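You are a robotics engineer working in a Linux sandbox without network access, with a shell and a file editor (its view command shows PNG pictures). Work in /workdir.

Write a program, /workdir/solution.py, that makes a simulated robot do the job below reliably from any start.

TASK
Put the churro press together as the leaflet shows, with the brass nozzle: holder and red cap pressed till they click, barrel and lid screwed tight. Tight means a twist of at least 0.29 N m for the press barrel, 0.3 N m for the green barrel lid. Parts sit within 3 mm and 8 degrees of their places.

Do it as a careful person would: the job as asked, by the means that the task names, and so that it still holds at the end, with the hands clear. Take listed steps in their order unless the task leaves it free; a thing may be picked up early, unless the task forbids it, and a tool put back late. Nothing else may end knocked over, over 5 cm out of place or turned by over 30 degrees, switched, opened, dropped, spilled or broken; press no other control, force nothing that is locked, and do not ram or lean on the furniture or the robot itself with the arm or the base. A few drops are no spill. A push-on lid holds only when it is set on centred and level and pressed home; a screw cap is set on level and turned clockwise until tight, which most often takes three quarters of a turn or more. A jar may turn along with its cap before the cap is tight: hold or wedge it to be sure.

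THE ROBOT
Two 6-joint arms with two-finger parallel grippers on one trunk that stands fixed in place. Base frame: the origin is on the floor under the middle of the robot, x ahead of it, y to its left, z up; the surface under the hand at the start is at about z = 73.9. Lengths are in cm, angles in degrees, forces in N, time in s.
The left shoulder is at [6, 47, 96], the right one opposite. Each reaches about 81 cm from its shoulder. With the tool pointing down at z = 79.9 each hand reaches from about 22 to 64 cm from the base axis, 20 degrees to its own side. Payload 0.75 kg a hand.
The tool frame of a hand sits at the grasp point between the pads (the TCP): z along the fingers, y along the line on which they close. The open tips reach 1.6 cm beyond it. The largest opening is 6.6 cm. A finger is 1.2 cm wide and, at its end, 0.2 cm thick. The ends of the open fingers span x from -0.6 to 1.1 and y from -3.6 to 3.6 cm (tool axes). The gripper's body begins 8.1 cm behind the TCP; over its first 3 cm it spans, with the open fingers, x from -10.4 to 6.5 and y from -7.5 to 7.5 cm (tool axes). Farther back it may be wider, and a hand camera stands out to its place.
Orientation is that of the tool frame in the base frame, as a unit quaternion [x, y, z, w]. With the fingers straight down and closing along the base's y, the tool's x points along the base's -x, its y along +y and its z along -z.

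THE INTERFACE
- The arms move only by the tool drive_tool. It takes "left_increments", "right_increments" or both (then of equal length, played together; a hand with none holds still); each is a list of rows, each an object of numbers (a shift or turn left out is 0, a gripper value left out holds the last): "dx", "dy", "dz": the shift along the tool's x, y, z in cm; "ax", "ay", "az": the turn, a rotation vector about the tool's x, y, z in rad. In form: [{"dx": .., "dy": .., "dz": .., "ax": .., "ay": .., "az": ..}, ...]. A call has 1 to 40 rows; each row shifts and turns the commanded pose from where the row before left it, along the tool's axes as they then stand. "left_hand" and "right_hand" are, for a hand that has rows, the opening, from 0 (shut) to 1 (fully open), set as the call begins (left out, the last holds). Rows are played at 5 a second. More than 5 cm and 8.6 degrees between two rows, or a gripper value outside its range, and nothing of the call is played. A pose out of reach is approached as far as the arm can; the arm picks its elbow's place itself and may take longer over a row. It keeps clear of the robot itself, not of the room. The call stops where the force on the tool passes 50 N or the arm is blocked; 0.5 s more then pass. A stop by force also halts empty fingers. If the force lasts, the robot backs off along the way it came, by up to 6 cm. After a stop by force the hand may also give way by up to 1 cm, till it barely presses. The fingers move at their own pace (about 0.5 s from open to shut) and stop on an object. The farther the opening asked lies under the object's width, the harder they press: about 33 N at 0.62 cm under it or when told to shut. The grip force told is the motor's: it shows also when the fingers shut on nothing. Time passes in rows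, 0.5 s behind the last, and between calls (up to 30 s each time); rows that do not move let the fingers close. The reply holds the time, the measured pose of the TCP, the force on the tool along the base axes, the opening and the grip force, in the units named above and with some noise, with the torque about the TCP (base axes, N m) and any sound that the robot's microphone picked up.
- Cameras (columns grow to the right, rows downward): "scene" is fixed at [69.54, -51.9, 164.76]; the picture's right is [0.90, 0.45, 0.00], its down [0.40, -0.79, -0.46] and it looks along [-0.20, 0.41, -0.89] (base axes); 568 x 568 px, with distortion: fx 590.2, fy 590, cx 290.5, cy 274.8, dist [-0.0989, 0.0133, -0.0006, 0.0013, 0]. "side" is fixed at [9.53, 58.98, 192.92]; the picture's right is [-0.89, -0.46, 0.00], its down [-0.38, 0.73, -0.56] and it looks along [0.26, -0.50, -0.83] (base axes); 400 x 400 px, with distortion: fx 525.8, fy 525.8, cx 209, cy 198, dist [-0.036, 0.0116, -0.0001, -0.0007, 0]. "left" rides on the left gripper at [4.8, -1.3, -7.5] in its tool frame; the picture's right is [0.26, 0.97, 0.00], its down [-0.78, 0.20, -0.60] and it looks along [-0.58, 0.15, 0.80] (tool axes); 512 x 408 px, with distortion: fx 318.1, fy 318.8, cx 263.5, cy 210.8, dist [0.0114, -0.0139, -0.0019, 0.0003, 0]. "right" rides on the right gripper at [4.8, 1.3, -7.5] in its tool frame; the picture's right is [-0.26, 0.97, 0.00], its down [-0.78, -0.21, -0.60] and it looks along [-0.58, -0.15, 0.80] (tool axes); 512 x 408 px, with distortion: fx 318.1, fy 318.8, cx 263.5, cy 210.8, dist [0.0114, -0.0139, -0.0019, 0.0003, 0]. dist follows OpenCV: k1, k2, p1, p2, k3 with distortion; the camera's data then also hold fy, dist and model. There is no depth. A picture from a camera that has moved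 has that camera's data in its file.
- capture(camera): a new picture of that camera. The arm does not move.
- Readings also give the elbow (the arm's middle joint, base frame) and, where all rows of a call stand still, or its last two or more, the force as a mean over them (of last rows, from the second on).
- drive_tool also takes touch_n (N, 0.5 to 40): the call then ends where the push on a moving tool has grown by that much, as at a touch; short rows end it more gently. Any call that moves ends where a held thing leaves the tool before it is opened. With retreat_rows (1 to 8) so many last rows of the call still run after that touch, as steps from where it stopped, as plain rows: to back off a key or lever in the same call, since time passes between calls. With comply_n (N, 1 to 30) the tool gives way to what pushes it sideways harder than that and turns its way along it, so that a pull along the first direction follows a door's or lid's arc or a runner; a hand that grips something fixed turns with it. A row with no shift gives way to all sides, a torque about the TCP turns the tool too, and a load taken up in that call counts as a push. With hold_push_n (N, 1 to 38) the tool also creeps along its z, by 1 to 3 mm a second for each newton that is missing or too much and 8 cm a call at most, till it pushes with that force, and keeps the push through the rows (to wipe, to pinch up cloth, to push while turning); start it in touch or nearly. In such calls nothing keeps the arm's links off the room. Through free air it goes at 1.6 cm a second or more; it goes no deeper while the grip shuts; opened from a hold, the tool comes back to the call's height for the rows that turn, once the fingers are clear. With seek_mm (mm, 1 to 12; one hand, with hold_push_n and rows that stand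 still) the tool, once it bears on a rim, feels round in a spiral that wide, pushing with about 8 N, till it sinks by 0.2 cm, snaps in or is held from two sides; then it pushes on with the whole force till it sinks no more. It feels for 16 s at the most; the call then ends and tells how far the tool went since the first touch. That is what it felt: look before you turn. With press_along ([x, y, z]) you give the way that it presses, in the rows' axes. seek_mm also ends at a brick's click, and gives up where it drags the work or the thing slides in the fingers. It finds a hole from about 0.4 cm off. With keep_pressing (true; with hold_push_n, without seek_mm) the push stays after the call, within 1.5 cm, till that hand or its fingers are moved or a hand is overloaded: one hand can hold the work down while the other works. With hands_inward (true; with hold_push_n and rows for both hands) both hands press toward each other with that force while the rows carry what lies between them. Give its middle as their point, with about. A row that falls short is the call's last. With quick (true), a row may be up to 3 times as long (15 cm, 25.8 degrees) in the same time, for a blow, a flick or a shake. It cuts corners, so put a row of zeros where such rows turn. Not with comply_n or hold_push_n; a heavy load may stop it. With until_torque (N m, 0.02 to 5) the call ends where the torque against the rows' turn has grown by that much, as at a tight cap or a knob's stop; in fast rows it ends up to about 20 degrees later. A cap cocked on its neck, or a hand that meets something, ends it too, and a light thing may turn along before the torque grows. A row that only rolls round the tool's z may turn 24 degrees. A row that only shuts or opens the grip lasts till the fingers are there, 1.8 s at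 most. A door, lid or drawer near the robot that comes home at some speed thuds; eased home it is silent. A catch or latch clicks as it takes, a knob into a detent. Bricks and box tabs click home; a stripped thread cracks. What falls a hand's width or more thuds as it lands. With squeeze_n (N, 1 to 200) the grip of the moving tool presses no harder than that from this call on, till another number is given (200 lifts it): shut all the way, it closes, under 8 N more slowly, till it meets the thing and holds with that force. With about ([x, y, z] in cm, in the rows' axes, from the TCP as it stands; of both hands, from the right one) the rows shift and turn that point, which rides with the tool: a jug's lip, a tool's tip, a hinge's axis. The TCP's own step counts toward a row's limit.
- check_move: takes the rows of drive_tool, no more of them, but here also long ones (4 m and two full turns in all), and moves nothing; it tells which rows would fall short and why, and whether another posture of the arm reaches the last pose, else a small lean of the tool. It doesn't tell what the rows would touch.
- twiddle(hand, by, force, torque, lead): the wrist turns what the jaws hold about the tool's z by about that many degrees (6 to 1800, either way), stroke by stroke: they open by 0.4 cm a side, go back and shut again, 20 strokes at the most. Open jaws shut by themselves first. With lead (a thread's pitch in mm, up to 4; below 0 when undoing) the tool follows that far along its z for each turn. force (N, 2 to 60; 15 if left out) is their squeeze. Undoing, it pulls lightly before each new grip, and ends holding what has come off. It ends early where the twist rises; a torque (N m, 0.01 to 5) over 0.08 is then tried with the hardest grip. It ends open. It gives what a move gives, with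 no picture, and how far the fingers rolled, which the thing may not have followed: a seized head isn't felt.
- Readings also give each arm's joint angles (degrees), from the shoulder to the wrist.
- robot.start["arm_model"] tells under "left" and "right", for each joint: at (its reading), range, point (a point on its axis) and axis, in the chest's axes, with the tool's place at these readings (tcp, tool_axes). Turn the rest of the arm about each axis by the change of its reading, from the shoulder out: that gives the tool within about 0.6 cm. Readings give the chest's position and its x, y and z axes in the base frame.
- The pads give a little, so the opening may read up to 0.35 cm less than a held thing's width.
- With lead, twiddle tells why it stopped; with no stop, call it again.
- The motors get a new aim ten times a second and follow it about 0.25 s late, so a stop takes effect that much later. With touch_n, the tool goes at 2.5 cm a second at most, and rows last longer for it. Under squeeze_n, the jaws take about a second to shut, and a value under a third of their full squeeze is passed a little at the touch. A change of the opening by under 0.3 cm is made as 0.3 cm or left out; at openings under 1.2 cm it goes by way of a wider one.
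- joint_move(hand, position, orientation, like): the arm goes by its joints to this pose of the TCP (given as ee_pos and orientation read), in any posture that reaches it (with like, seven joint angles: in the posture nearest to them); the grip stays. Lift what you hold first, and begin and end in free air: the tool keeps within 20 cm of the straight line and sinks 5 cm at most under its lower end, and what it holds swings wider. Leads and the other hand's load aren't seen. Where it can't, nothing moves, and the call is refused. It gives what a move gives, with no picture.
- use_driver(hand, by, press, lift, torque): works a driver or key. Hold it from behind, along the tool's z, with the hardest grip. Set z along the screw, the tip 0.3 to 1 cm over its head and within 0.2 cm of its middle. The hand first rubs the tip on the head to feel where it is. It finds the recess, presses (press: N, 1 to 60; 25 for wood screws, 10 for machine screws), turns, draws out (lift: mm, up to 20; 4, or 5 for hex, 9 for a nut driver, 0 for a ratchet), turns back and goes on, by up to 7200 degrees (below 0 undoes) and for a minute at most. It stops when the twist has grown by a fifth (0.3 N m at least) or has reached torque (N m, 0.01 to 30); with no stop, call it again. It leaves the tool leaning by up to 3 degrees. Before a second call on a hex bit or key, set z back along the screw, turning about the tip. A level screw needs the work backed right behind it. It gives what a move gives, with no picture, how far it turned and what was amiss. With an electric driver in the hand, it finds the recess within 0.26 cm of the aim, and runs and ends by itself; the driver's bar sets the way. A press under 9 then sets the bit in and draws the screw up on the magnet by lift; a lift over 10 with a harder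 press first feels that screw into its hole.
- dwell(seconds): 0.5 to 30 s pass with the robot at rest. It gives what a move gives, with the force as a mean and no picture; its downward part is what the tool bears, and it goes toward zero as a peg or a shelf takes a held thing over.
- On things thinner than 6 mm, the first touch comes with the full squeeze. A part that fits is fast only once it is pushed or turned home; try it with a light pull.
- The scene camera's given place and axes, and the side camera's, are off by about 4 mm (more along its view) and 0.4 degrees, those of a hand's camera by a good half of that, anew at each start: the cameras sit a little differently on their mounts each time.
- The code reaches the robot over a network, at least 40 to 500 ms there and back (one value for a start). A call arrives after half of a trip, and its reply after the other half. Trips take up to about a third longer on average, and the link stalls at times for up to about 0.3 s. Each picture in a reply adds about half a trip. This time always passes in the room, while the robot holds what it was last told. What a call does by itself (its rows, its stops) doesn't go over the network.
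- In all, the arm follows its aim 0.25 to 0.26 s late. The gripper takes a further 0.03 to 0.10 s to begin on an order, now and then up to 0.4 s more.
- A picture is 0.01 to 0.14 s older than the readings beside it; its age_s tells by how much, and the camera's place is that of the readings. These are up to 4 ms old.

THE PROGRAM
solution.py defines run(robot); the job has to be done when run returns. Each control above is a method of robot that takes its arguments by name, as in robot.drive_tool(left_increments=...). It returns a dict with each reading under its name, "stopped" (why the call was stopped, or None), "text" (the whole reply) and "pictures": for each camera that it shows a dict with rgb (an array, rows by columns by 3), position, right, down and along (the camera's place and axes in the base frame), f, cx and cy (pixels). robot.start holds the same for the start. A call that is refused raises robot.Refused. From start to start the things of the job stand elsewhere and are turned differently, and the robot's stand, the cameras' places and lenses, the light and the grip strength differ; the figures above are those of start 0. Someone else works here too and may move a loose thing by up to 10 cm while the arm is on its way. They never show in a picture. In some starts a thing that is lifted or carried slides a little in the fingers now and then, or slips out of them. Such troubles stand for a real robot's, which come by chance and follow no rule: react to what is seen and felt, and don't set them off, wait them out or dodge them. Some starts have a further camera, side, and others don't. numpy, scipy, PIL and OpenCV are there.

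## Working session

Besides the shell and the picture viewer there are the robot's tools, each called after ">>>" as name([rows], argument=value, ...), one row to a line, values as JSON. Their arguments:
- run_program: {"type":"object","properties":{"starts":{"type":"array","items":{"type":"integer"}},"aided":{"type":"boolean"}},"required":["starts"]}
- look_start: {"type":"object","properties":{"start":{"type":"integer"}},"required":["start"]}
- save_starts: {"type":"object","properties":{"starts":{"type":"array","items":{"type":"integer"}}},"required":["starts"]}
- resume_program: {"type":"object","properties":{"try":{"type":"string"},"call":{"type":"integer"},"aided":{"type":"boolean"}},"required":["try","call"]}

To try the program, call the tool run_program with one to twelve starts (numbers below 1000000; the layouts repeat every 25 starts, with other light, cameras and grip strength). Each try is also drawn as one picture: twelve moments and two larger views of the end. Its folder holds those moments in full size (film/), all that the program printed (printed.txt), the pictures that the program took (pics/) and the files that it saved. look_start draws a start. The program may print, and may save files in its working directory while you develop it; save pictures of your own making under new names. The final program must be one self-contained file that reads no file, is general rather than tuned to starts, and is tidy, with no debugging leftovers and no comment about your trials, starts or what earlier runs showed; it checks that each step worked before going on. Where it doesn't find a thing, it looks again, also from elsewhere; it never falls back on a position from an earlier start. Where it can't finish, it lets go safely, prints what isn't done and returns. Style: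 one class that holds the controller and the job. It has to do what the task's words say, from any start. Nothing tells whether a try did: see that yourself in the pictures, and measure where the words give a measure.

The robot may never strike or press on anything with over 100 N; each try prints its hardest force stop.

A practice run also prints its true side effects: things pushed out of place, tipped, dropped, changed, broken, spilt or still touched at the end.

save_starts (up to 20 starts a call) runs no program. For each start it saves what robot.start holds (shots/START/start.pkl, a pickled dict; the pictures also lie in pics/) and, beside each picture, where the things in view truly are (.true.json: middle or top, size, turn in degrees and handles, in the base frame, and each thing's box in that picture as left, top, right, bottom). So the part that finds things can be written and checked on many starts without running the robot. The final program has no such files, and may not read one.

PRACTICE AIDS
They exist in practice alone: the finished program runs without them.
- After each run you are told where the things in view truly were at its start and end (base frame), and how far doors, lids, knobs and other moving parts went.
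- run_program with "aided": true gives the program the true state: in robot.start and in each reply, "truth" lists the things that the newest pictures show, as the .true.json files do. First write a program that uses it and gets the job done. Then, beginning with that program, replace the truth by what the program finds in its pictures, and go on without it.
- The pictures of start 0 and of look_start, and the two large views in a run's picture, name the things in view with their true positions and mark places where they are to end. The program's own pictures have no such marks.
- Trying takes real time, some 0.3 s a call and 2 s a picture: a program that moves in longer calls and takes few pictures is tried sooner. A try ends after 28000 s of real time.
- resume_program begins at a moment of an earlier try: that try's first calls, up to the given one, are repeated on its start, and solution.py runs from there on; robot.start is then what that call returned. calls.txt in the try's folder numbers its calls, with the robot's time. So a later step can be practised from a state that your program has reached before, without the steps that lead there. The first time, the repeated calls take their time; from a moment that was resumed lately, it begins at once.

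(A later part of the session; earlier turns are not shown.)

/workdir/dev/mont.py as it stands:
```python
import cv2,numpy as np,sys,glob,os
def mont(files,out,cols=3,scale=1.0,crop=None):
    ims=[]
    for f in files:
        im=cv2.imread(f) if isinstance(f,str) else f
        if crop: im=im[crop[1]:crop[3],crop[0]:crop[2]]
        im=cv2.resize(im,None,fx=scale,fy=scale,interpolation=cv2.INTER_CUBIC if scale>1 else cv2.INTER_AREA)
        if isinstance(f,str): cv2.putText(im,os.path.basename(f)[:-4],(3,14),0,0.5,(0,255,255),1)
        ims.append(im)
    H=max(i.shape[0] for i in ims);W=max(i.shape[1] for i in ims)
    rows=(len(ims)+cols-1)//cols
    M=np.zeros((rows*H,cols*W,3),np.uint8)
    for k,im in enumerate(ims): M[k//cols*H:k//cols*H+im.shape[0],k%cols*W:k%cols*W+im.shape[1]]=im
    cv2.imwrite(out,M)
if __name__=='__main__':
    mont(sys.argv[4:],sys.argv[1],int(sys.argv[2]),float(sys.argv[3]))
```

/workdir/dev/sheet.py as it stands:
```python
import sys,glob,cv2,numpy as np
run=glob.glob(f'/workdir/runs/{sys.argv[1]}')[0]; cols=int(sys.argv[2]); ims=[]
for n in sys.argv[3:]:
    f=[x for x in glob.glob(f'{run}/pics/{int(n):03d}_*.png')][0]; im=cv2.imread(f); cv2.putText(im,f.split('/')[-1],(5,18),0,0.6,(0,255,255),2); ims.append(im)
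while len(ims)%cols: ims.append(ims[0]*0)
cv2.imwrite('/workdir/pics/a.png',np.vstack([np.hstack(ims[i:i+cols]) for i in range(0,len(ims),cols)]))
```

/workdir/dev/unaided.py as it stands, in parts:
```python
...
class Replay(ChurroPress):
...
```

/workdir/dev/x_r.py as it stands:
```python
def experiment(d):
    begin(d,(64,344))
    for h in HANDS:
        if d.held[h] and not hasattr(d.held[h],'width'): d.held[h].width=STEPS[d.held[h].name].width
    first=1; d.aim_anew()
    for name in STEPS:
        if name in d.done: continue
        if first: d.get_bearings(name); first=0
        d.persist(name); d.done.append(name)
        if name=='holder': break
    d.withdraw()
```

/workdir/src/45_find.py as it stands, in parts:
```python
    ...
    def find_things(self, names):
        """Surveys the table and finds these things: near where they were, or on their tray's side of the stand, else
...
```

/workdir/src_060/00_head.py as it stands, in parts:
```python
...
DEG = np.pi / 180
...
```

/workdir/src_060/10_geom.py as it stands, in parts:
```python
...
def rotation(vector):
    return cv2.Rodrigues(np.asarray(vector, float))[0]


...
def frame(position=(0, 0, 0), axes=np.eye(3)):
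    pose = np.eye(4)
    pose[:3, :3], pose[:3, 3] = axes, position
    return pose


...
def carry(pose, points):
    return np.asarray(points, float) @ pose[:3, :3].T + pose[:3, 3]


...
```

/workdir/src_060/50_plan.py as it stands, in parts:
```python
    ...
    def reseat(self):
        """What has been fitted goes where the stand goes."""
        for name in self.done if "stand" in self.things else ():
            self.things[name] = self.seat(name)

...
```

```bash
cd /workdir && sed -n 1260,1680p solution.py
```

```text
                        or self.clearance(hand, poses, FULL_OPENING, skip=("stand", "pan")).min() < 0.5):
                    break
            twist = 0.0025 * np.cross(force, tool[:3, 3] - carry(stand, X))[2]
            goal = shifted(spun(stand @ frame(grasp[:3, 3]), twist), 0.8 * unit(force)) @ frame(0 * Z, grasp[:3, :3])
            try:
                self.follow(hand, self.line(hand, goal, 2)[-1:], free=False, force=force + min(0.3 * effort, 5) * Z)
            except Setback:
                return stand
            gone = (self.tool(hand) - tool)[:3, 3] @ unit(force)
            effort = max(effort + min(3 * (0.9 - gone), 0.4 * (46 - np.linalg.norm(self.state[hand + "_force"]))), 1)
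        for share in (0.5, 0):
            self.strive(hand, stand @ grasp, share * force)
        return stand

    def place_stand(self):
        """Gets the stand to the site. There each hand measures it from three sides, and the left arm's calibration is
        made to agree with the right's."""
        hand, places = None, []
        for strokes in itertools.count():
            route = self.stand_route()
            rest = np.linalg.norm((route[-1] - route[0])[:3, 3]) if route else 0
            if self.on_press("holder") or rest < 1.5 + 0.25 * strokes:
                break
            if strokes == 12:
                raise Setback("the stand doesn't get to its site")
            hand = self.draw_stand(route, hand)
        for hand in ("right", "left"):
            views = self.views_of(hand, carry(self.things["stand"], 6 * Z), 20 + 14 * self.on_press("barrel"))
            if not self.sight("stand", views):
                raise Setback("the stand isn't where it should be")
            places.append(self.things["stand"][:3, 3])
        self.error["left"][12:15] += places[0] - places[1]
        self.things["stand"] = frame(places[0], rotation(Z * yaw_of(self.things["stand"])))
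        self.reseat()
        if "pan" in self.done and not self.on_press("holder"):
            self.push_pan_home()

    def push_pan_home(self):
        """Pushes the pan back to its stop if it has crept out while the stand was drawn, or else fits it anew."""
        for _ in range(2):
            self.inspect("right", "pan")
            seat = self.seat("pan")
            plan = carry(inverse(seat), self.things["pan"][:3, 3])[0] < -0.12 and self.plan("pan", [[seat]])
            if not plan:
                break
            grasp = shifted(plan.grasp, [0.5, 0, 0.8])
            self.park(OTHER[plan.hand])
            self.travel(plan.hand, backed(seat @ grasp, 6))
            self.reach_in(plan.hand, self.things["pan"] @ grasp, plan.opening)
            self.shut_on(plan.hand, "pan", plan.width)
            self.advance(plan.hand, seat @ shifted(grasp, 0.35 * X), 0.7)
            self.let_go(plan.hand)
        self.assemble("pan")

    def take(self, name, plan, ways):
        """Looks at a part's place from above and at the part from near, plans anew, and picks it up."""
        hand, before = plan.hand, self.things[name]
        near = backed(before @ plan.grasp, 6.5)
        above = self.within_reach(hand, shifted(near, Z * max(self.table + 19 - near[2, 3], 0)))
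        self.park(OTHER[hand])
        self.travel(hand, near if above is None else above)
        self.check_places(hand, [name] + [other for other, _ in self.scene(name, before)])
        self.travel(hand, near)
        self.check_places(OTHER[hand], ["stand"])
        views = [self.look(hand)]
        if not self.sight(name, views):
            raise Setback(f"the {name} isn't where it was")
        for other, pose in self.scene(name, before):
            if "tray" in other and distance_to(self.parts[other].solids, carry(inverse(pose), before[:3, 3])) < 3:
                self.sight(other, views, 0.6)
        plan = self.plan(name, ways, [hand]) or plan
        if angle_between((self.things[name] @ plan.grasp)[:3, 0], self.tool(hand)[:3, 0]) > 8 * DEG:
            self.travel(hand, backed(self.things[name] @ plan.grasp, 6.5))
            self.sight(name, views + [self.look(hand)])
        tool = self.things[name] @ plan.grasp
        self.reach_in(hand, tool, plan.opening)
        x, _, z = self.miss(hand, tool) @ tool[:3, :3]
        self.shut_on(hand, name, plan.width)
        pose = shifted(inverse(plan.grasp), [x, 0, z])
        self.held[hand] = SimpleNamespace(name=name, pose=pose, width=plan.width, score=0.5)
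        del self.things[name]
        self.move(hand, shifted(tool, plan.lift), speed=4)
        self.check_load(hand)

    def shut_on(self, hand, name, width):
        if abs(self.grip(hand, 0, wait=6) + 0.1 - width) > 0.25:
            raise Setback(f"the fingers shut to {self.opening(hand):.2f} cm on the {name}")

    def check_load(self, hand):
        """Finds how the part sits in the fingers: about as before, unless it has clearly slid. If it then fits worse
        than it did, it is searched for farther off."""
        load, view = self.held[hand], self.look(hand)
        pose, axes, spin = view.tool @ load.pose, view.tool[:3, :3], 0.03 * (self.parts[load.name].turns > 1)
        scene, doubt = self.scene(load.name, pose), [0.3, 0.08, 0.03, 0.01, 0.03, spin]
        found = self.home_in(load.name, pose, [view], (0.3, 0.1, 0), doubt, scene, axes=axes)
        pad, doubt = view.tool @ frame([0.3, 0, 1]), [0.3, 0.08, 0.3, 0.01, 0.05, spin]
        for swing, span in ((12, (0.7, 0, 1.2)), (36, (3, 0, 4))):
            swung = [pad @ frame(axes=rotation(Y * by * DEG)) @ inverse(pad) for by in range(-swing, swing + 1, 4)]
            slid = max((self.home_in(load.name, turn @ pose, [view], span, doubt, scene, axes=axes) for turn in swung),
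                       key=lambda fit: fit.score)
            if slid.score > found.score * min(1.08 + 2 * angle_between(slid.pose[:3, 2], found.pose[:3, 2]), 1.38):
                found = slid
            if found.score > 0.8 * load.score:
                break
        if self.borne_out(load.name, found):
            load.pose, load.score = inverse(view.tool) @ found.pose, found.score
        return view

    def bring(self, hand, ways):
        """Carries the held part to just over where the easiest of the ways begins, and tells that way."""
        load = self.held[hand]
        strain, way = self.best_way(hand, inverse(load.pose), load.width, ways)
        if np.isinf(strain):
            raise Setback(f"the {hand} hand can't bring the {load.name} there")
        self.travel(hand, shifted(way[0], Z * max(self.table + 11 - way[0][2, 3], 0.5)) @ inverse(load.pose))
        return way

    def let_go(self, hand):
        """Opens the fingers and draws them back."""
        load, tool = self.held[hand], self.tool(hand)
        self.strive(hand, tool)
        self.grip(hand, self.opening(hand) + (2 if load else 1), wait=5)
        if load:
            self.things[load.name], self.held[hand] = tool @ load.pose, None
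        self.move(hand, backed(tool, 2), speed=3)
        self.grip(hand, FULL_OPENING, wait=1)
        clear = self.within_reach(hand, backed(tool, 6.5))
        self.move(hand, backed(tool, 6.5) if clear is None else clear, speed=6)

    def set_down(self, hand, ways):
        """Puts the held part down on the table."""
        way = self.bring(hand, ways)
        self.check_load(hand)
        over, down = np.array(way) @ inverse(self.held[hand].pose)
        self.move(hand, over, speed=8)
        self.advance(hand, shifted(down, -0.15 * Z))
        self.let_go(hand)

    def slide_in(self, hand, way):
        """Brings the pan in under the ring and pushes it to the stop. It only just fits between the rails, so first
        the edge on the arm's side is lowered and laid against its rail, then the other."""
        *leading, seat = way
        side = SIDE[hand] * np.sign(seat[1, 1])
        self.check_load(hand)
        grasp = inverse(self.held[hand].pose)

        def edge_at(beyond, over, roll):
            edge = frame([-0.8, side * (4.5 + beyond), over], rotation(-X * side * roll * DEG))
            return seat @ edge @ frame(-4.5 * side * Y, rotation(Z * skew * DEG)) @ grasp

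        for pose in leading:
            self.move(hand, pose @ grasp, speed=5)
            self.settle(hand, pose @ grasp, 0.2)
        for play, skew in ((0.45, 0), (0.55, 1.8), (0.55, -1.8), (0.7, 0)):
            self.move(hand, edge_at(-play, 1.1, 6), speed=3)
            self.settle(hand, edge_at(-play, 1.1, 6), 0.1, self.held[hand].pose[:3, 3])
            for place in ((-play, 0.25, 6), (play, 0.25, 6), (play, 0.1, 0), (0, -0.15, 0)):
                self.move(hand, edge_at(*place), speed=1.5, free=False)
            if self.miss(hand, edge_at(0, 0, 0))[2] > -0.28:
                self.advance(hand, shifted(self.tool(hand), 1.15 * seat[:3, 0]), 0.7)
                return
            self.move(hand, edge_at(0, 1.2, 0), speed=3)
        raise Setback("the pan doesn't go in")

    def line_up(self, hand):
        """Sees the load and the press under it in one picture. Tells how far the press shows beside where it was."""
        load, before = self.held[hand], self.held[hand].pose
        name, view = STEPS[load.name].on, self.check_load(hand)
        if np.linalg.norm((load.pose - before)[:3, 3]) > 2.5:
            raise Setback(f"the {load.name} has slid far in the fingers")
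        pose, doubt = self.things[name], [0.15, 0.15, 0.02, 0.002, 0.002, 0.02 * (name == "stand")]
        found = self.fit(name, pose, [view], doubt, self.scene(name, pose))
        return (found.pose - pose)[:3, 3] * [1, 1, 0] * (found.score > 0.45 and found.count > 25)

    def lower(self, hand, rest):
        """Lowers the load into the press. Where it is held up, it is lifted a little and tried beside that place."""
        load, step = self.held[hand], STEPS[self.held[hand].name]
        height = step.entry - step.rest
        for attempt, aside in enumerate((0, 0, 0.13, 0.14, 0.16, 0.19, 0.22, 0.25, 0.28)):
            goal = shifted(rest, self.line_up(hand) + aside * heading(2.4 * attempt)) @ inverse(load.pose)
            over = shifted(goal, (height + 0.35) * Z)
            self.move(hand, over, speed=3)
            self.settle(hand, over, 0.04, load.pose[:3, 3])
            if self.advance(hand, shifted(goal, max(height - 0.8, -0.15) * Z), 0.45) < 0.5 and height > 0.65:
                self.advance(hand, shifted(goal, -0.15 * Z))
            height = -self.miss(hand, goal)[2]
            if height < 0.28:
                return
            self.move(hand, shifted(goal, (height + 0.7) * Z), speed=3)
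        raise Setback(f"the {load.name} doesn't go in")

    def from_above(self, point, leans=(0,)):
        """The hand, and its pose, that best reach down to a point on the press, leaning outward if they must."""
        options = []
        for lean, hand in itertools.product(np.array(leans) * DEG, ("right", "left")):
            x, y, _ = point - self.shoulder[hand]
            pose = frame(point, tool_axes(np.arctan2(y, x), lean))
            options.append((min(self.leeway(hand, backed(pose, 6)), 4 * DEG), hand, pose))
        return max(options, key=lambda option: option[0])[1:]

    def press(self, name):
        """Presses the fingertips on a part's top, ever harder, till it clicks; on the seal's high side, lightly."""
        top = carry(self.seat(name), self.parts[name].height * Z)
        if name == "seal":
            top -= 2.1 * unit(self.things[name][:3, 2] * [1, 1, 0])
        hand, home = self.from_above(top, (0, 5, 10, 15))
        home, clicks = home @ frame([-0.4, 0, -1.6]), self.clicks
        self.park(OTHER[hand])
        self.travel(hand, backed(home, 4))
        self.grip(hand, 3.5 if name == "holder" else 0)
        self.check_places(OTHER[hand], ["stand"])
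        self.move(hand, backed(home, 1.8), speed=6)
        self.settle(hand, backed(home, 1.8))
        self.advance(hand, home, 0.7)
        with contextlib.suppress(Setback):  # The jolt of the click may stop the arm.
            for push in range(4, 64 if name in PRESSED else 8, 4):
                self.strive(hand, home, -push * Z)
                if self.clicks > clicks or np.linalg.norm(self.state[hand + "_force"]) > 44:
                    break
        self.strive(hand, self.tool(hand))
        self.move(hand, backed(home, 4), speed=6)
        self.grip(hand, FULL_OPENING)
        if name in PRESSED and self.clicks == clicks:
            raise Setback(f"the {name} doesn't click")
        return hand

    @staticmethod
    def stroke_ends(twists):
        """Whether the twists so far show that the part is firm, the fingers slip, or the press turns along."""
        slips = twists.max() > TIGHT and twists[-1] < twists.max() - 0.13
        return twists[-1] > FIRM or slips or (twists > 1.5 * TIGHT).sum() >= 4 or (twists > TIGHT).sum() >= 10

    def screw(self, name):
        """Turns a part clockwise, stroke by stroke, till it is tight. The steps are short, and shorter once the twist
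        rises, since fingers that slip round a tight part lever it over. The hand then also holds the press down."""
        (hand, middle), peaks = self.from_above(carry(self.seat(name), (10.4 if name == "barrel" else 1.5) * Z)), []

        def rolled(degrees, drop=0.0):
            return spun(middle, degrees * DEG - self.posture(hand, middle)[5]) @ frame([-0.3, 0, drop])

        self.park(OTHER[hand])
        self.travel(hand, backed(rolled(-100), 6))
        self.check_places(OTHER[hand], ["stand"])
        self.reach_in(hand, rolled(-100), FULL_OPENING)
        while max(peaks, default=0) < FIRM - 0.15 and sum(peak > TIGHT for peak in peaks) < 3 and len(peaks) < 10:
            self.move(hand, rolled(0), rolled(-158))
            idle, twists = [], [0.0]
            for angle in (-152, -149, -146):
                self.move(hand, rolled(angle))
                idle.append(self.state[hand + "_moment"][2])
            self.settle(hand, rolled(angle))
            self.shut_on(hand, name, STEPS[name].width)
            while angle < 145 and not self.stroke_ends(np.array(twists)):
                angle += 2.5 if twists[-1] > 0.11 or len(twists) < 3 else 12
                push = 10 * (max(twists) > 0.18)
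                self.follow(hand, self.line(hand, rolled(angle, 0.25), 2), free=False, force=-push * Z)
                twists.append(self.state[hand + "_moment"][2] - np.mean(idle))
            peaks.append(max(twists))
            self.strive(hand, self.tool(hand))
            self.grip(hand, FULL_OPENING)
        self.move(hand, backed(self.tool(hand), 6), speed=6)
        if max(peaks) < 1.3 * TIGHT:
            raise Setback(f"the {name} doesn't get tight")
        print(f"The {name} is screwed tight with {max(peaks):.2f} N m.")
        stand = self.things["stand"]
        self.sight("stand", [self.look(OTHER[hand])], 1.0, np.arange(-45, 11, 3) * DEG)
        turned = self.things["stand"]
        self.things["stand"] = frame([*turned[:2, 3], stand[2, 3]], rotation(Z * yaw_of(turned)))
        return hand

    def on_press(self, name):
        """Whether a part was last seen or left over the stand's ring."""
        stand = self.things.get("stand", frame())
        return name in self.things and np.linalg.norm((self.things[name] - stand)[:2, 3]) < 4

    def inspect(self, hand, name):
        """Looks at a part on the press, and takes down where it is. If it is caught on one side, it leans."""
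        seat = self.things[name] = self.seat(name)
        part, lean = self.parts[name], (5 if name == "pan" else 11) * DEG
        views = self.views_of(hand, carry(seat, part.height * Z), 24 if name == "pan" else 15)
        doubt, scene = [0.3, 0.3, 0.3, 0.02, 0.02, 0.05 * (part.turns > 1)], self.scene(name, seat)
        turns = np.arange(-90, 90, 6) * DEG if name == "holder" else (0,)
        found = self.home_in(name, shifted(seat, 0.5 * Z), views, (0.6, 0.6, 0.8), doubt, scene, turns)
        found = self.allow_lean(name, found, views, lean)
        miss = carry(found.pose, part.height * Z) - carry(seat, part.height * Z)
        if not self.borne_out(name, found):
            del self.things[name]
            raise Setback(f"the {name} isn't on the press")
        cocked = angle_between(found.pose[:3, 2], Z) > 0.6 * lean or self.askew(name, found.pose)
        self.things[name] = found.pose if cocked else shifted(seat, miss * [1, 1, miss[2] > 0.25])
        if name in ("lid", "disc"):
            plunger = self.things["plunger"]
            self.things["plunger"] = shifted(plunger, (self.things[name] - plunger)[:3, 3] * [1, 1, 0])
            self.sight("plunger", views, 0.3)

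    def askew(self, name, pose):
        """Whether a part that isn't round is turned against the stand."""
        return self.parts[name].turns > 1 and abs(pose[:3, 0] @ self.things["stand"][:3, 1]) > np.sin(5 * DEG)

    def sits(self, name, above=0.0):
        """Whether a part is straight, and in its place or at most so far over it."""
        pose, (beside, over) = self.things[name], dict(pan=(0.3, 0.33), cap=(0.8, 0.5)).get(name, (0.8, 0.33))
        x, y, z = (pose - self.seat(name))[:3, 3]
        straight = angle_between(pose[:3, 2], Z) < 3 * DEG and not self.askew(name, pose)
        return straight and np.hypot(x, y) < beside and z < above + over

    def lay_aside(self, name):
        """Puts a part down where it can be gripped better."""
        for ready in (True, False):
            aside = self.ways_aside(name, ready)
            plan = aside and self.plan(name, aside)
            if plan:
                self.take(name, plan, aside)
                self.set_down(plan.hand, aside)
                return self.find_again(name, carry(self.things.pop(name), self.parts[name].middle)[:2])
        raise Setback(f"no hand can take the {name}")

    def put_in(self, name):
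        """Fetches a part and puts it in its place. Where no hand can do that at one go, it is first laid aside."""
        ways = self.ways_in(name)
        for moves in itertools.count():
            plan = self.plan(name, ways)
            if plan:
                break
            if moves == 3:
                raise Setback(f"no hand can bring the {name} to its place")
            self.lay_aside(name)
        under_ring = name == "pan" and self.on_press(name)
        self.take(name, plan, ways)
        way = ways[0][1:] if under_ring else self.bring(plan.hand, ways)
        self.check_places(OTHER[plan.hand], ["stand"])
        if name == "pan":
            self.slide_in(plan.hand, way)
        else:
            self.lower(plan.hand, way[-1])
        self.let_go(plan.hand)
        return plan.hand

    def assemble(self, name):
        """One step of the leaflet."""
        if not self.sits(name, STEPS[name].rest * (name in SCREWED)):
            self.clicks = 0
            self.inspect(self.put_in(name), name)
        if self.askew(name, self.things[name]):
            raise Setback(f"the {name} lies askew")
        if name in PRESSED and not self.clicks or name in (*PRESSED, "seal") and not self.sits(name):
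            self.inspect(self.press(name), name)
        if name in SCREWED:
            self.inspect(self.screw(name), name)
        if not self.sits(name):
            raise Setback(f"the {name} doesn't sit in its place")

    def free_hands(self):
        """Puts down what a hand still holds, and draws the hands back from what they touch."""
        for hand, load in self.held.items():
            tool = self.tool(hand)
            if load and self.grip(hand, 0) > 0.45 * load.width:
                seat = (self.seat(load.name) - tool @ load.pose)[:3, 3]
                if np.linalg.norm(seat[:2]) < 9 and seat[2] + STEPS[load.name].entry > -3.5:
                    clear = shifted(tool, (seat[2] + STEPS[load.name].entry + 1) * Z)
                    outward = (seat[1] + 10 * SIDE[hand]) * Y * (load.name == "pan")
                    self.move(hand, clear, shifted(clear, outward), speed=4)
                self.check_load(hand)
                self.set_down(hand, self.ways_aside(load.name) or self.ways_aside(load.name, ready=False))
            elif load or self.clearance(hand, [tool], self.opening(hand)).min() < 2:
                self.let_go(hand)
            self.grip(hand, FULL_OPENING)

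    def get_bearings(self, name):
        """Finds all that is loose, places and measures the stand, and looks at the part if it was left on the press."""
        self.free_hands()
        fitted = self.done + [name] * int(self.on_press(name))
        self.find_things([thing for thing, part in self.parts.items() if part.colour and thing not in fitted])
        if name in fitted:
            self.things[name] = self.seat(name)
        self.place_stand()
        if name in fitted:
            self.inspect(self.nearer_hand(self.things["stand"][1, 3]), name)

    def persist(self, name):
        """Does a step. After a setback it gets its bearings anew and tries again."""
        self.doubted = []
        for attempt in range(TRIES):
            try:
                if attempt or not self.done:
                    self.get_bearings(name)
                elif name == "holder":
                    self.place_stand()
                self.aim_anew()
                return self.assemble(name)
            except Setback as setback:
                print(f"Setback with the {name}: {setback}.")
        raise Setback(f"the {name} failed {TRIES} times")

    def withdraw(self):
        """Lets go and takes both hands clear, as far as that can be done."""
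        with contextlib.suppress(Setback):
            self.free_hands()
        for hand in HANDS:
            with contextlib.suppress(Setback):
                if self.held[hand]:
                    self.advance(hand, shifted(self.tool(hand), (self.table - self.tool(hand)[2, 3]) * Z))
                    self.let_go(hand)
                self.park(hand)

    def run(self):
        self.aim_anew()
        try:
            for name in STEPS:
                self.persist(name)
                self.done.append(name)
        except Exception as trouble:
            print(f"Not done: {', '.join(name for name in STEPS if name not in self.done)}; {trouble}.")
        self.withdraw()


def run(robot):
    ChurroPress(robot).run()
```

View /workdir/runs/069_start222/film.png

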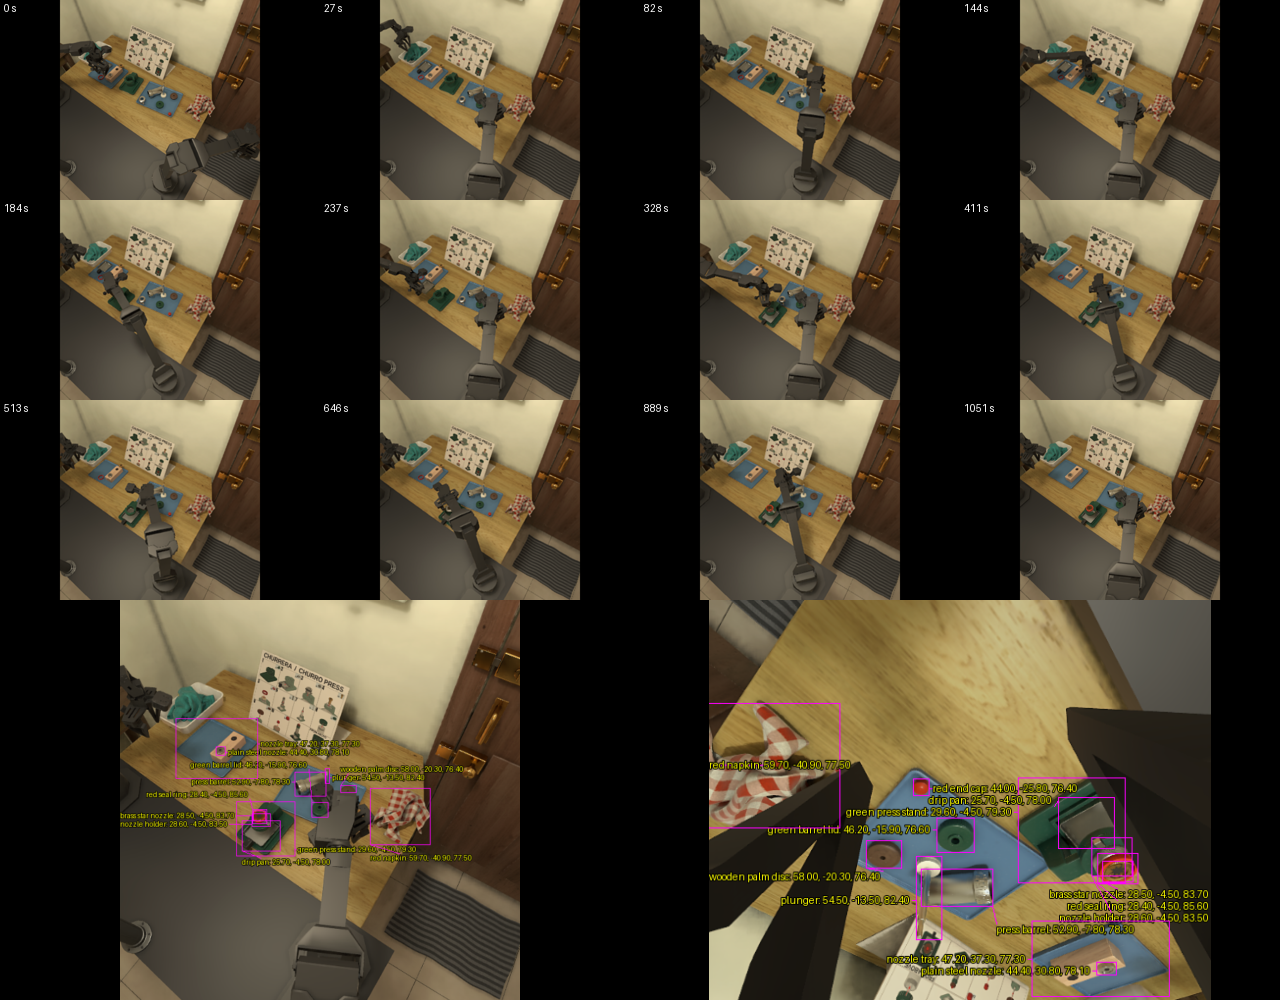

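```bash
cd /workdir && cat dev/unaided.py; cat res.sh; cat mk.sh; cat dev/full.py; tail -45 runs/069_start222/calls.txt | cut -c1-220; ls runs/069_start222; ls runs/069_start222/pics | tail -30
```

```text
exec(open('/workdir/dev/off.py').read())
import json
from PIL import Image
class Replay(ChurroPress):
    def __init__(s,run):
        s.rundir=glob.glob(f'/workdir/runs/{run}')[0]
        st=pickle.load(open('/workdir/shots/0/start.pkl','rb'))
        ChurroPress.__init__(s,SimpleNamespace(start=st))
        s.mount={}
        for h in HANDS:
            p=st['pictures'][h]; s.mount[h]=inverse(s.reading(h))@frame(p['position'],Rotation.from_matrix(np.c_[p['right'],p['down'],p['along']]).as_matrix())
        s.files={int(f.split('/')[-1].split('_')[0]):f for f in glob.glob(s.rundir+'/pics/*.png') if '/000_' not in f}
        s.verbose=0
        vs=[s.view(n) for n in sorted(s.files)[:18]]
        for v in vs: s.add_to_calibration(v)
        s.calibrate(); s.first=vs; s.verbose=1
    def view(s,n,opening=6.59):
        f=s.files[n]; h=f.split('_')[-1][:-4]; p=json.load(open(f[:-4]+'.json')); p['rgb']=np.array(Image.open(f).convert('RGB'))
        cam=frame(p['position'],Rotation.from_matrix(np.c_[p['right'],p['down'],p['along']]).as_matrix()); tool=cam@inverse(s.mount[h])
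        q=s.posture(h,tool)+s.error[h][:6]
        s.call=lambda *a,**k:{'pictures':{h:p}}; s.joints=lambda hh:q; s.reading=lambda hh:tool; s.opening=lambda hh:opening
        v=s.look(h); v.n=n; return v
#!/bin/sh
# res.sh RUN CALL BEARINGS LAST : build a program that goes on from a checkpoint up to step LAST
cat > /workdir/dev/x_r.py <<EOF
def experiment(d):
    begin(d,($1,$2))
    for h in HANDS:
        if d.held[h] and not hasattr(d.held[h],'width'): d.held[h].width=STEPS[d.held[h].name].width
    first=$3; d.aim_anew()
    for name in STEPS:
        if name in d.done: continue
        if first: d.get_bearings(name); first=0
        d.persist(name); d.done.append(name)
        if name=='$4': break
    d.withdraw()
EOF
/workdir/mk.sh dev/x_r.py
#!/bin/sh
cd /workdir; cat src/[0-8]*.py dev/devtail.py "$@" > solution.py; python3 -m py_compile solution.py
def experiment(d): d.run()
425 871.0 s drive_tool
426 871.3 s capture
427 873.0 s joint_move
428 874.0 s joint_move
429 881.2 s drive_tool
430 886.4 s drive_tool
431 886.7 s capture
432 888.7 s drive_tool
433 889.0 s capture
434 889.4 s capture
435 893.3 s drive_tool
436 895.3 s drive_tool
437 896.9 s drive_tool
438 898.5 s drive_tool
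439 900.1 s drive_tool
440 902.2 s drive_tool
441 904.0 s drive_tool
442 904.3 s capture
443 906.7 s drive_tool
444 908.2 s drive_tool
445 908.5 s capture
446 928.0 s drive_tool
447 929.4 s drive_tool
448 929.7 s capture
449 948.9 s drive_tool
450 950.2 s drive_tool
451 950.5 s capture
452 969.8 s drive_tool
453 971.3 s drive_tool
454 971.6 s capture
455 991.0 s drive_tool
456 992.3 s drive_tool
457 992.6 s capture
458 1012.4 s drive_tool
459 1013.8 s drive_tool
460 1014.1 s capture
461 1034.0 s drive_tool
462 1035.7 s drive_tool
463 1037.5 s drive_tool
464 1038.5 s drive_tool
465 1040.5 s drive_tool
466 1042.3 s drive_tool
467 1043.3 s drive_tool
468 1045.6 s drive_tool
469 1050.9 s drive_tool
calls.txt
film
film.png
pics
printed.txt
solution.py
447_right.json
447_right.png
448_left.json
448_left.png
467_left.json
467_left.png
469_left.json
469_left.png
471_left.json
471_left.png
476_right.json
476_right.png
479_left.json
479_left.png
480_right.json
480_right.png
488_right.json
488_right.png
491_right.json
491_right.png
494_right.json
494_right.png
498_right.json
498_right.png
501_right.json
501_right.png
504_right.json
504_right.png
508_right.json
508_right.png
```

```bash
cd /workdir && cat dev/off.py; cat dev/devtail.py | head -120; python dev/sheet.py 069_start222 3 476 480 488 2>&1 | tail -3
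```

```text
import sys,pickle,glob,numpy as np,cv2
sys.path[:0]=['/workdir/dev','/workdir']
exec(''.join(open(f).read() for f in sorted(glob.glob('/workdir/src/[0-8]*.py'))),globals())
from mont import mont
np.set_printoptions(precision=2,suppress=True,linewidth=200)
def offline(start=0):
    if not hasattr(ChurroPress,'start_job'): ChurroPress.start_job=lambda s:None
    return ChurroPress(SimpleNamespace(start=pickle.load(open(f'/workdir/shots/{start}/start.pkl','rb'))))
def lastrun(s,k=-1): return sorted(glob.glob(f'/workdir/runs/*_start{s}'))[k]
def loadviews(run):
    V,info=pickle.load(open(run+'/views.pkl','rb')); d=offline(); d.table=info['table']; d.error=info['error']; d.cloud=info['cloud']
    for v in V: v.camera,v.tool=d.true_poses(v)
    return d,V
def ortho(v,O,ex,ey,xr,yr,ppc=30,grid=1,gain=1.4):
    xs=np.arange(xr[0],xr[1],1/ppc);ys=np.arange(yr[1],yr[0],-1/ppc)
    uv=ChurroPress.project(v,np.array(O)+xs[None,:,None]*np.array(ex)+ys[:,None,None]*np.array(ey)).astype(np.float32)
    im=cv2.remap(v.rgb[...,::-1],uv[...,0],uv[...,1],cv2.INTER_CUBIC); im=np.clip(255*(im/255.)**(1/gain),0,255).astype(np.uint8).copy()
    if grid:
        for x in np.arange(np.ceil(xr[0]),xr[1],grid):
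            for y in np.arange(np.ceil(yr[0]),yr[1],grid):
                c=(int(round((x-xr[0])*ppc)),int(round((yr[1]-y)*ppc))); cv2.circle(im,c,2 if x==0 or y==0 else 1,(0,0,255) if x%5==0 or y%5==0 else(255,255,255),-1)
    return im
def loadviews(run,develop=True):
    V,info=pickle.load(open(run+'/views.pkl','rb')); d=offline(); d.table=info['table']; d.error=info['error']; d.cloud=info['cloud']
    for v in V:
        v.camera,v.tool=d.true_poses(v)
        if hasattr(v,'distortion'):
            m=cv2.initUndistortRectifyMap(v.lens,v.distortion,None,v.lens,v.rgb.shape[1::-1],cv2.CV_32F); v.rgb=cv2.remap(v.rgb,*m,cv2.INTER_CUBIC,borderMode=cv2.BORDER_REPLICATE); del v.distortion
        if develop: d.develop(v)
    return d,V
NAMES=dict(stand='green press stand',pan='drip pan',holder='nozzle holder',nozzle='brass star nozzle',seal='red seal ring',barrel='press barrel',plunger='plunger',lid='green barrel lid',disc='wooden palm disc',cap='red end cap',steel_nozzle='plain steel nozzle',left_tray='nozzle tray',right_tray='plunger tray')
def truepose(truth,n):
    t=truth[NAMES[n]]; R=rotation(Z*(t['yaw']+90)*DEG); c=np.array(t['centre'])
    return frame(c-Z*t['size'][2]/2+R@{'stand':-X,'pan':1.8*X}.get(n,0*X),R)
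def overlay(d,v,n,pose,scene=(),size=300,margin=1.2,gain=1.8):
    part=d.parts[n]; eye=v.camera[:3,3]; pts=carry(pose,d.outline(part,carry(inverse(pose),eye))[:,:3])
    px=d.project(v,pts[~d.hidden(pts,eye,[(n,pose),*scene])])
    c=(px.min(0)+px.max(0))/2; k=size/(np.ptp(px,axis=0).max()*margin+6)
    M=np.array([[k,0,size/2-k*c[0]],[0,k,size/2-k*c[1]]]); im=cv2.warpAffine(v.rgb[...,::-1],M,(size,size),flags=cv2.INTER_CUBIC)
    im=np.clip(255*(im/255.)**(1/gain),0,255).astype(np.uint8).copy()
    for p in px: cv2.circle(im,tuple(np.round((M@[*p,1])*16).astype(int)),16,(255,0,255),-1,cv2.LINE_AA,4)
    return im
ChurroPress.p=lambda s,*a:print(*[round(float(x),2) if isinstance(x,(float,np.floating)) else x for x in a]) if getattr(s,'verbose',1) else None
ChurroPress.off=lambda s,*a:''
def loadck(run,call):
    d=offline(); d.__dict__.update(pickle.load(open(glob.glob(f'/workdir/runs/{run}*/ck_{call}.pkl')[0],'rb'))); return d


import pickle, os, time, traceback, sys
def light(v): return SimpleNamespace(**{k:x for k,x in v.__dict__.items() if k in('hand','rgb','q','opening','read_tool','read_camera','lens','camera','tool','n','truth','tag')})
RAW=[]
class Dev(ChurroPress):
    def __init__(s, robot):
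        s.ncall=0; s.saved=[]; s.logf=open('dev.txt','a'); s.truth={}
        s.note_truth(robot.start)
        ChurroPress.__init__(s, robot)
    def note_truth(s,r):
        for t in r.get('truth',[]) or []: s.truth[t['name']]=t
    def p(s,*a):
        np.set_printoptions(precision=2,suppress=True,linewidth=200)
        print('[%d %.0fs]'%(s.ncall,s.state['t']),*[round(float(x),2) if isinstance(x,(float,np.floating)) else x for x in a],file=s.logf,flush=True)
    def call(s,name,**k):
        r=ChurroPress.call(s,name,**k); s.ncall+=1; s.note_truth(r)
        for h in HANDS:
            if h+'_increments' in k: RAW.append(dict(n=s.ncall,hand=h,aim=s.aim[h],read=s.reading(h),q=s.joints(h),F=np.r_[r[h+'_force'],r[h+'_moment']],load=s.held[h] and s.held[h].name,by=[f.name for f in traceback.extract_stack()[-7:-2]],way=sys._getframe(2).f_locals.get('way'),free=sys._getframe(2).f_locals.get('free')))
        if name!='capture':
            extra=[l for l in r['text'].split('\n') if l and not l.startswith(('t:','left_','right_','chest','left joints','right joints'))]
            if extra and not(len(extra)==1 and extra[0].startswith('stops so far')): s.p('   >>',name,{a:b for a,b in k.items() if 'increments' not in a},extra)
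        return r
    def look(s,hand):
        v=ChurroPress.look(s,hand); v.n=s.ncall; v.truth=dict(s.truth); v.tag=getattr(s,'tag',''); s.saved.append(light(v)); return v
    def checkpoint(s,name=''):
        D={k:v for k,v in s.__dict__.items() if k not in('robot','logf','saved','parts')}
        for k in('views','overview'):
            if k in D: D[k]=[light(v) for v in D[k]]
        D['matches']=[]; D['views']=[]
        pickle.dump(D,open(f'ck_{s.ncall}.pkl','wb')); s.p('CHECKPOINT',name)
    def restore(s,path):
        st=s.state; s.__dict__.update(pickle.load(open(path,'rb'))); s.state=st
    def finish(s):
        pickle.dump((RAW,{k:v for k,v in s.robot.start.items() if k!='pictures'}),open('raw.pkl','wb'))
        pickle.dump((s.saved,dict(table=s.table,error=s.error,shoulder=s.shoulder,cloud=getattr(s,'cloud',None))),open('views.pkl','wb'))
    def T(s,name):
        if not s.truth: return 0,0,0
        t=s.truth[[n for n in s.truth if name in n][0]]; return np.array(t['centre']),t['yaw']*DEG,t['tilt']
    def F(s,h): return np.array(s.state[h+'_force']),np.array(s.state[h+'_moment'])
    def move(s,h,*g,**k):
        m=s.miss(h,g[-1]); ChurroPress.move(s,h,*g,**k)
        with open('moves.txt','a') as f: print(s.ncall,h[0],m,'->',s.miss(h,g[-1]),k.get('free',True)*1,s.bias[h]/DEG,s.band[h]/DEG,file=f)
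    def rel(s,n):
        N=dict(pan='drip pan',holder='nozzle holder',nozzle='brass star nozzle',seal='red seal ring',barrel='press barrel',plunger='plunger',lid='green barrel lid',disc='wooden palm disc',cap='red end cap')
        if N[n] not in s.truth: return None
        t=s.truth[N[n]]; S=s.truth['green press stand']; R=rotation(Z*(S['yaw']+90)*DEG)
        return 'true',R.T@(np.array(t['centre'])-S['centre'])+[1+1.8*(n=='pan'),0,4.35-t['size'][2]/2],t['yaw']-S['yaw'],t['tilt']
    def off(s,n,P=0):
        N=dict(stand='green press stand',pan='drip pan',holder='nozzle holder',nozzle='brass star nozzle',seal='red seal ring',barrel='press barrel',plunger='plunger',lid='green barrel lid',disc='wooden palm disc',cap='red end cap',steel_nozzle='plain steel nozzle',left_tray='nozzle tray',right_tray='plunger tray')
        if P is None or N[n] not in s.truth: return ''
        P=s.things[n] if np.ndim(P)==0 else P; t=s.truth[N[n]]
        return 'off',carry(P,[{'stand':1,'pan':-1.8}.get(n,0),0,t['size'][2]/2])-t['centre'],'tilt',round(angle_between(P[:3,2],Z)/DEG),t['tilt']
    def pload(s,view,load,found,slid):
        f=slid if slid.score>found.score*min(1.08+2*angle_between(slid.pose[:3,2],found.pose[:3,2]),1.38) else found; new=inverse(view.tool)@f.pose
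        s.p('load',load.name,found.score,slid.score,(new-load.pose)[:3,3],rotation_vector(new[:3,:3]@load.pose[:3,:3].T)/DEG,s.off(load.name,f.pose))
    def bel(s,h):
        P=inverse(s.things['stand'])@s.tool(h)@s.held[h].pose; return 'believed',P[:3,3],P[:2,2]/DEG
def begin(d,run=None):
    s=int(os.getcwd().split('start')[-1])
    if run: d.restore(f'/workdir/runs/{run[0]:03d}_start{s}/ck_{run[1]}.pkl')
    else: d.restore(f'/workdir/runs/012_start{s}/ck_42.pkl'); d.things=pickle.load(open(f'/workdir/ck/things{s}.pkl','rb'))
def run(robot):
    d=Dev(robot)
    try: experiment(d)
    except Exception: traceback.print_exc(); d.p(traceback.format_exc())
    finally: d.finish()
def aims_at(d,run,call):
    s=int(os.getcwd().split('start')[-1]); R,_=pickle.load(open(f'/workdir/runs/{run:03d}_start{s}/raw.pkl','rb'))
    for h in HANDS: d.aim[h]=next(r['aim'] for r in R if r['hand']==h and r['n']>call)
```

View /workdir/pics/a.png

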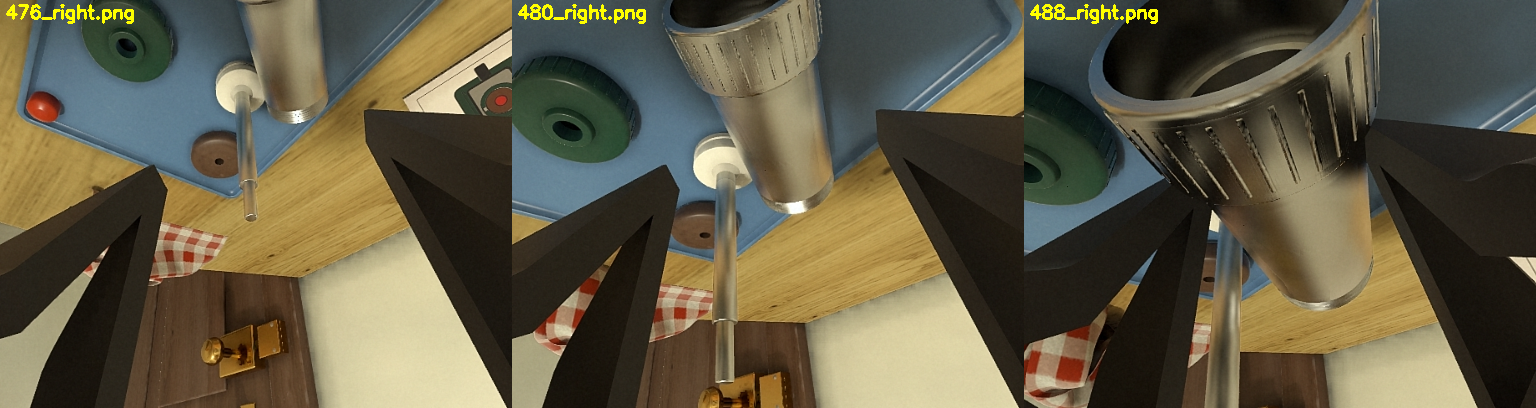

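```bash
cd /workdir && cat > dev/t222.py <<'EOF'
exec(open('/workdir/dev/unaided.py').read())
d=Replay('069_start222'); d.verbose=0
d.survey=lambda: d.first
d.joints=lambda h: d.first[0].q
d.find_again=lambda *a: print('missing',a)
d.find_things([t for t,p in d.parts.items() if p.colour])
for n,P in d.things.items(): print(n,carry(P,d.parts[n].middle),P[:3,2])
d.things['stand']=frame([28.6,-4.5,d.things['stand'][2,3]],rotation(Z*1*DEG))
d.done=['pan','holder','nozzle','seal']; d.reseat()
D={k:v for k,v in d.__dict__.items() if k in('things','error','table','done','cloud')}
pickle.dump(D,open('/tmp/t222.pkl','wb'))
EOF
time python dev/t222.py
```

```text
platform [-1.25  0.   79.01] [0. 0. 1.]
leaflet [77.73 16.88 82.19] [ 0.5  -0.01  0.86]
stand [49.19 13.68 79.2 ] [0. 0. 1.]
left_tray [46.76 37.61 76.94] [-0.  0.  1.]
right_tray [ 51.19 -12.29  75.21] [0. 0. 1.]
pan [48.4  44.41 76.61] [0. 0. 1.]
barrel [52.8  -7.42 77.99] [ 0.87 -0.48 -0.04]
lid [ 46.18 -15.75  76.45] [ 0.   -0.01  1.  ]
disc [ 58.08 -20.09  76.14] [0.01 0.   1.  ]
seal [40.   39.04 75.79] [-0.  0.  1.]
cap [ 44.02 -25.62  76.19] [ 0. -0.  1.]
holder [41.7  -3.19 77.02] [0. 0. 1.]
plunger [ 54.49 -13.16  82.25] [-0.  0.  1.]
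steel_nozzle [44.11 30.99 77.87] [-0. -0.  1.]
nozzle [56.68 30.94 77.71] [0.04 0.01 1.  ]
real	1m6.848s
user	1m11.408s
sys	0m0.350s
```

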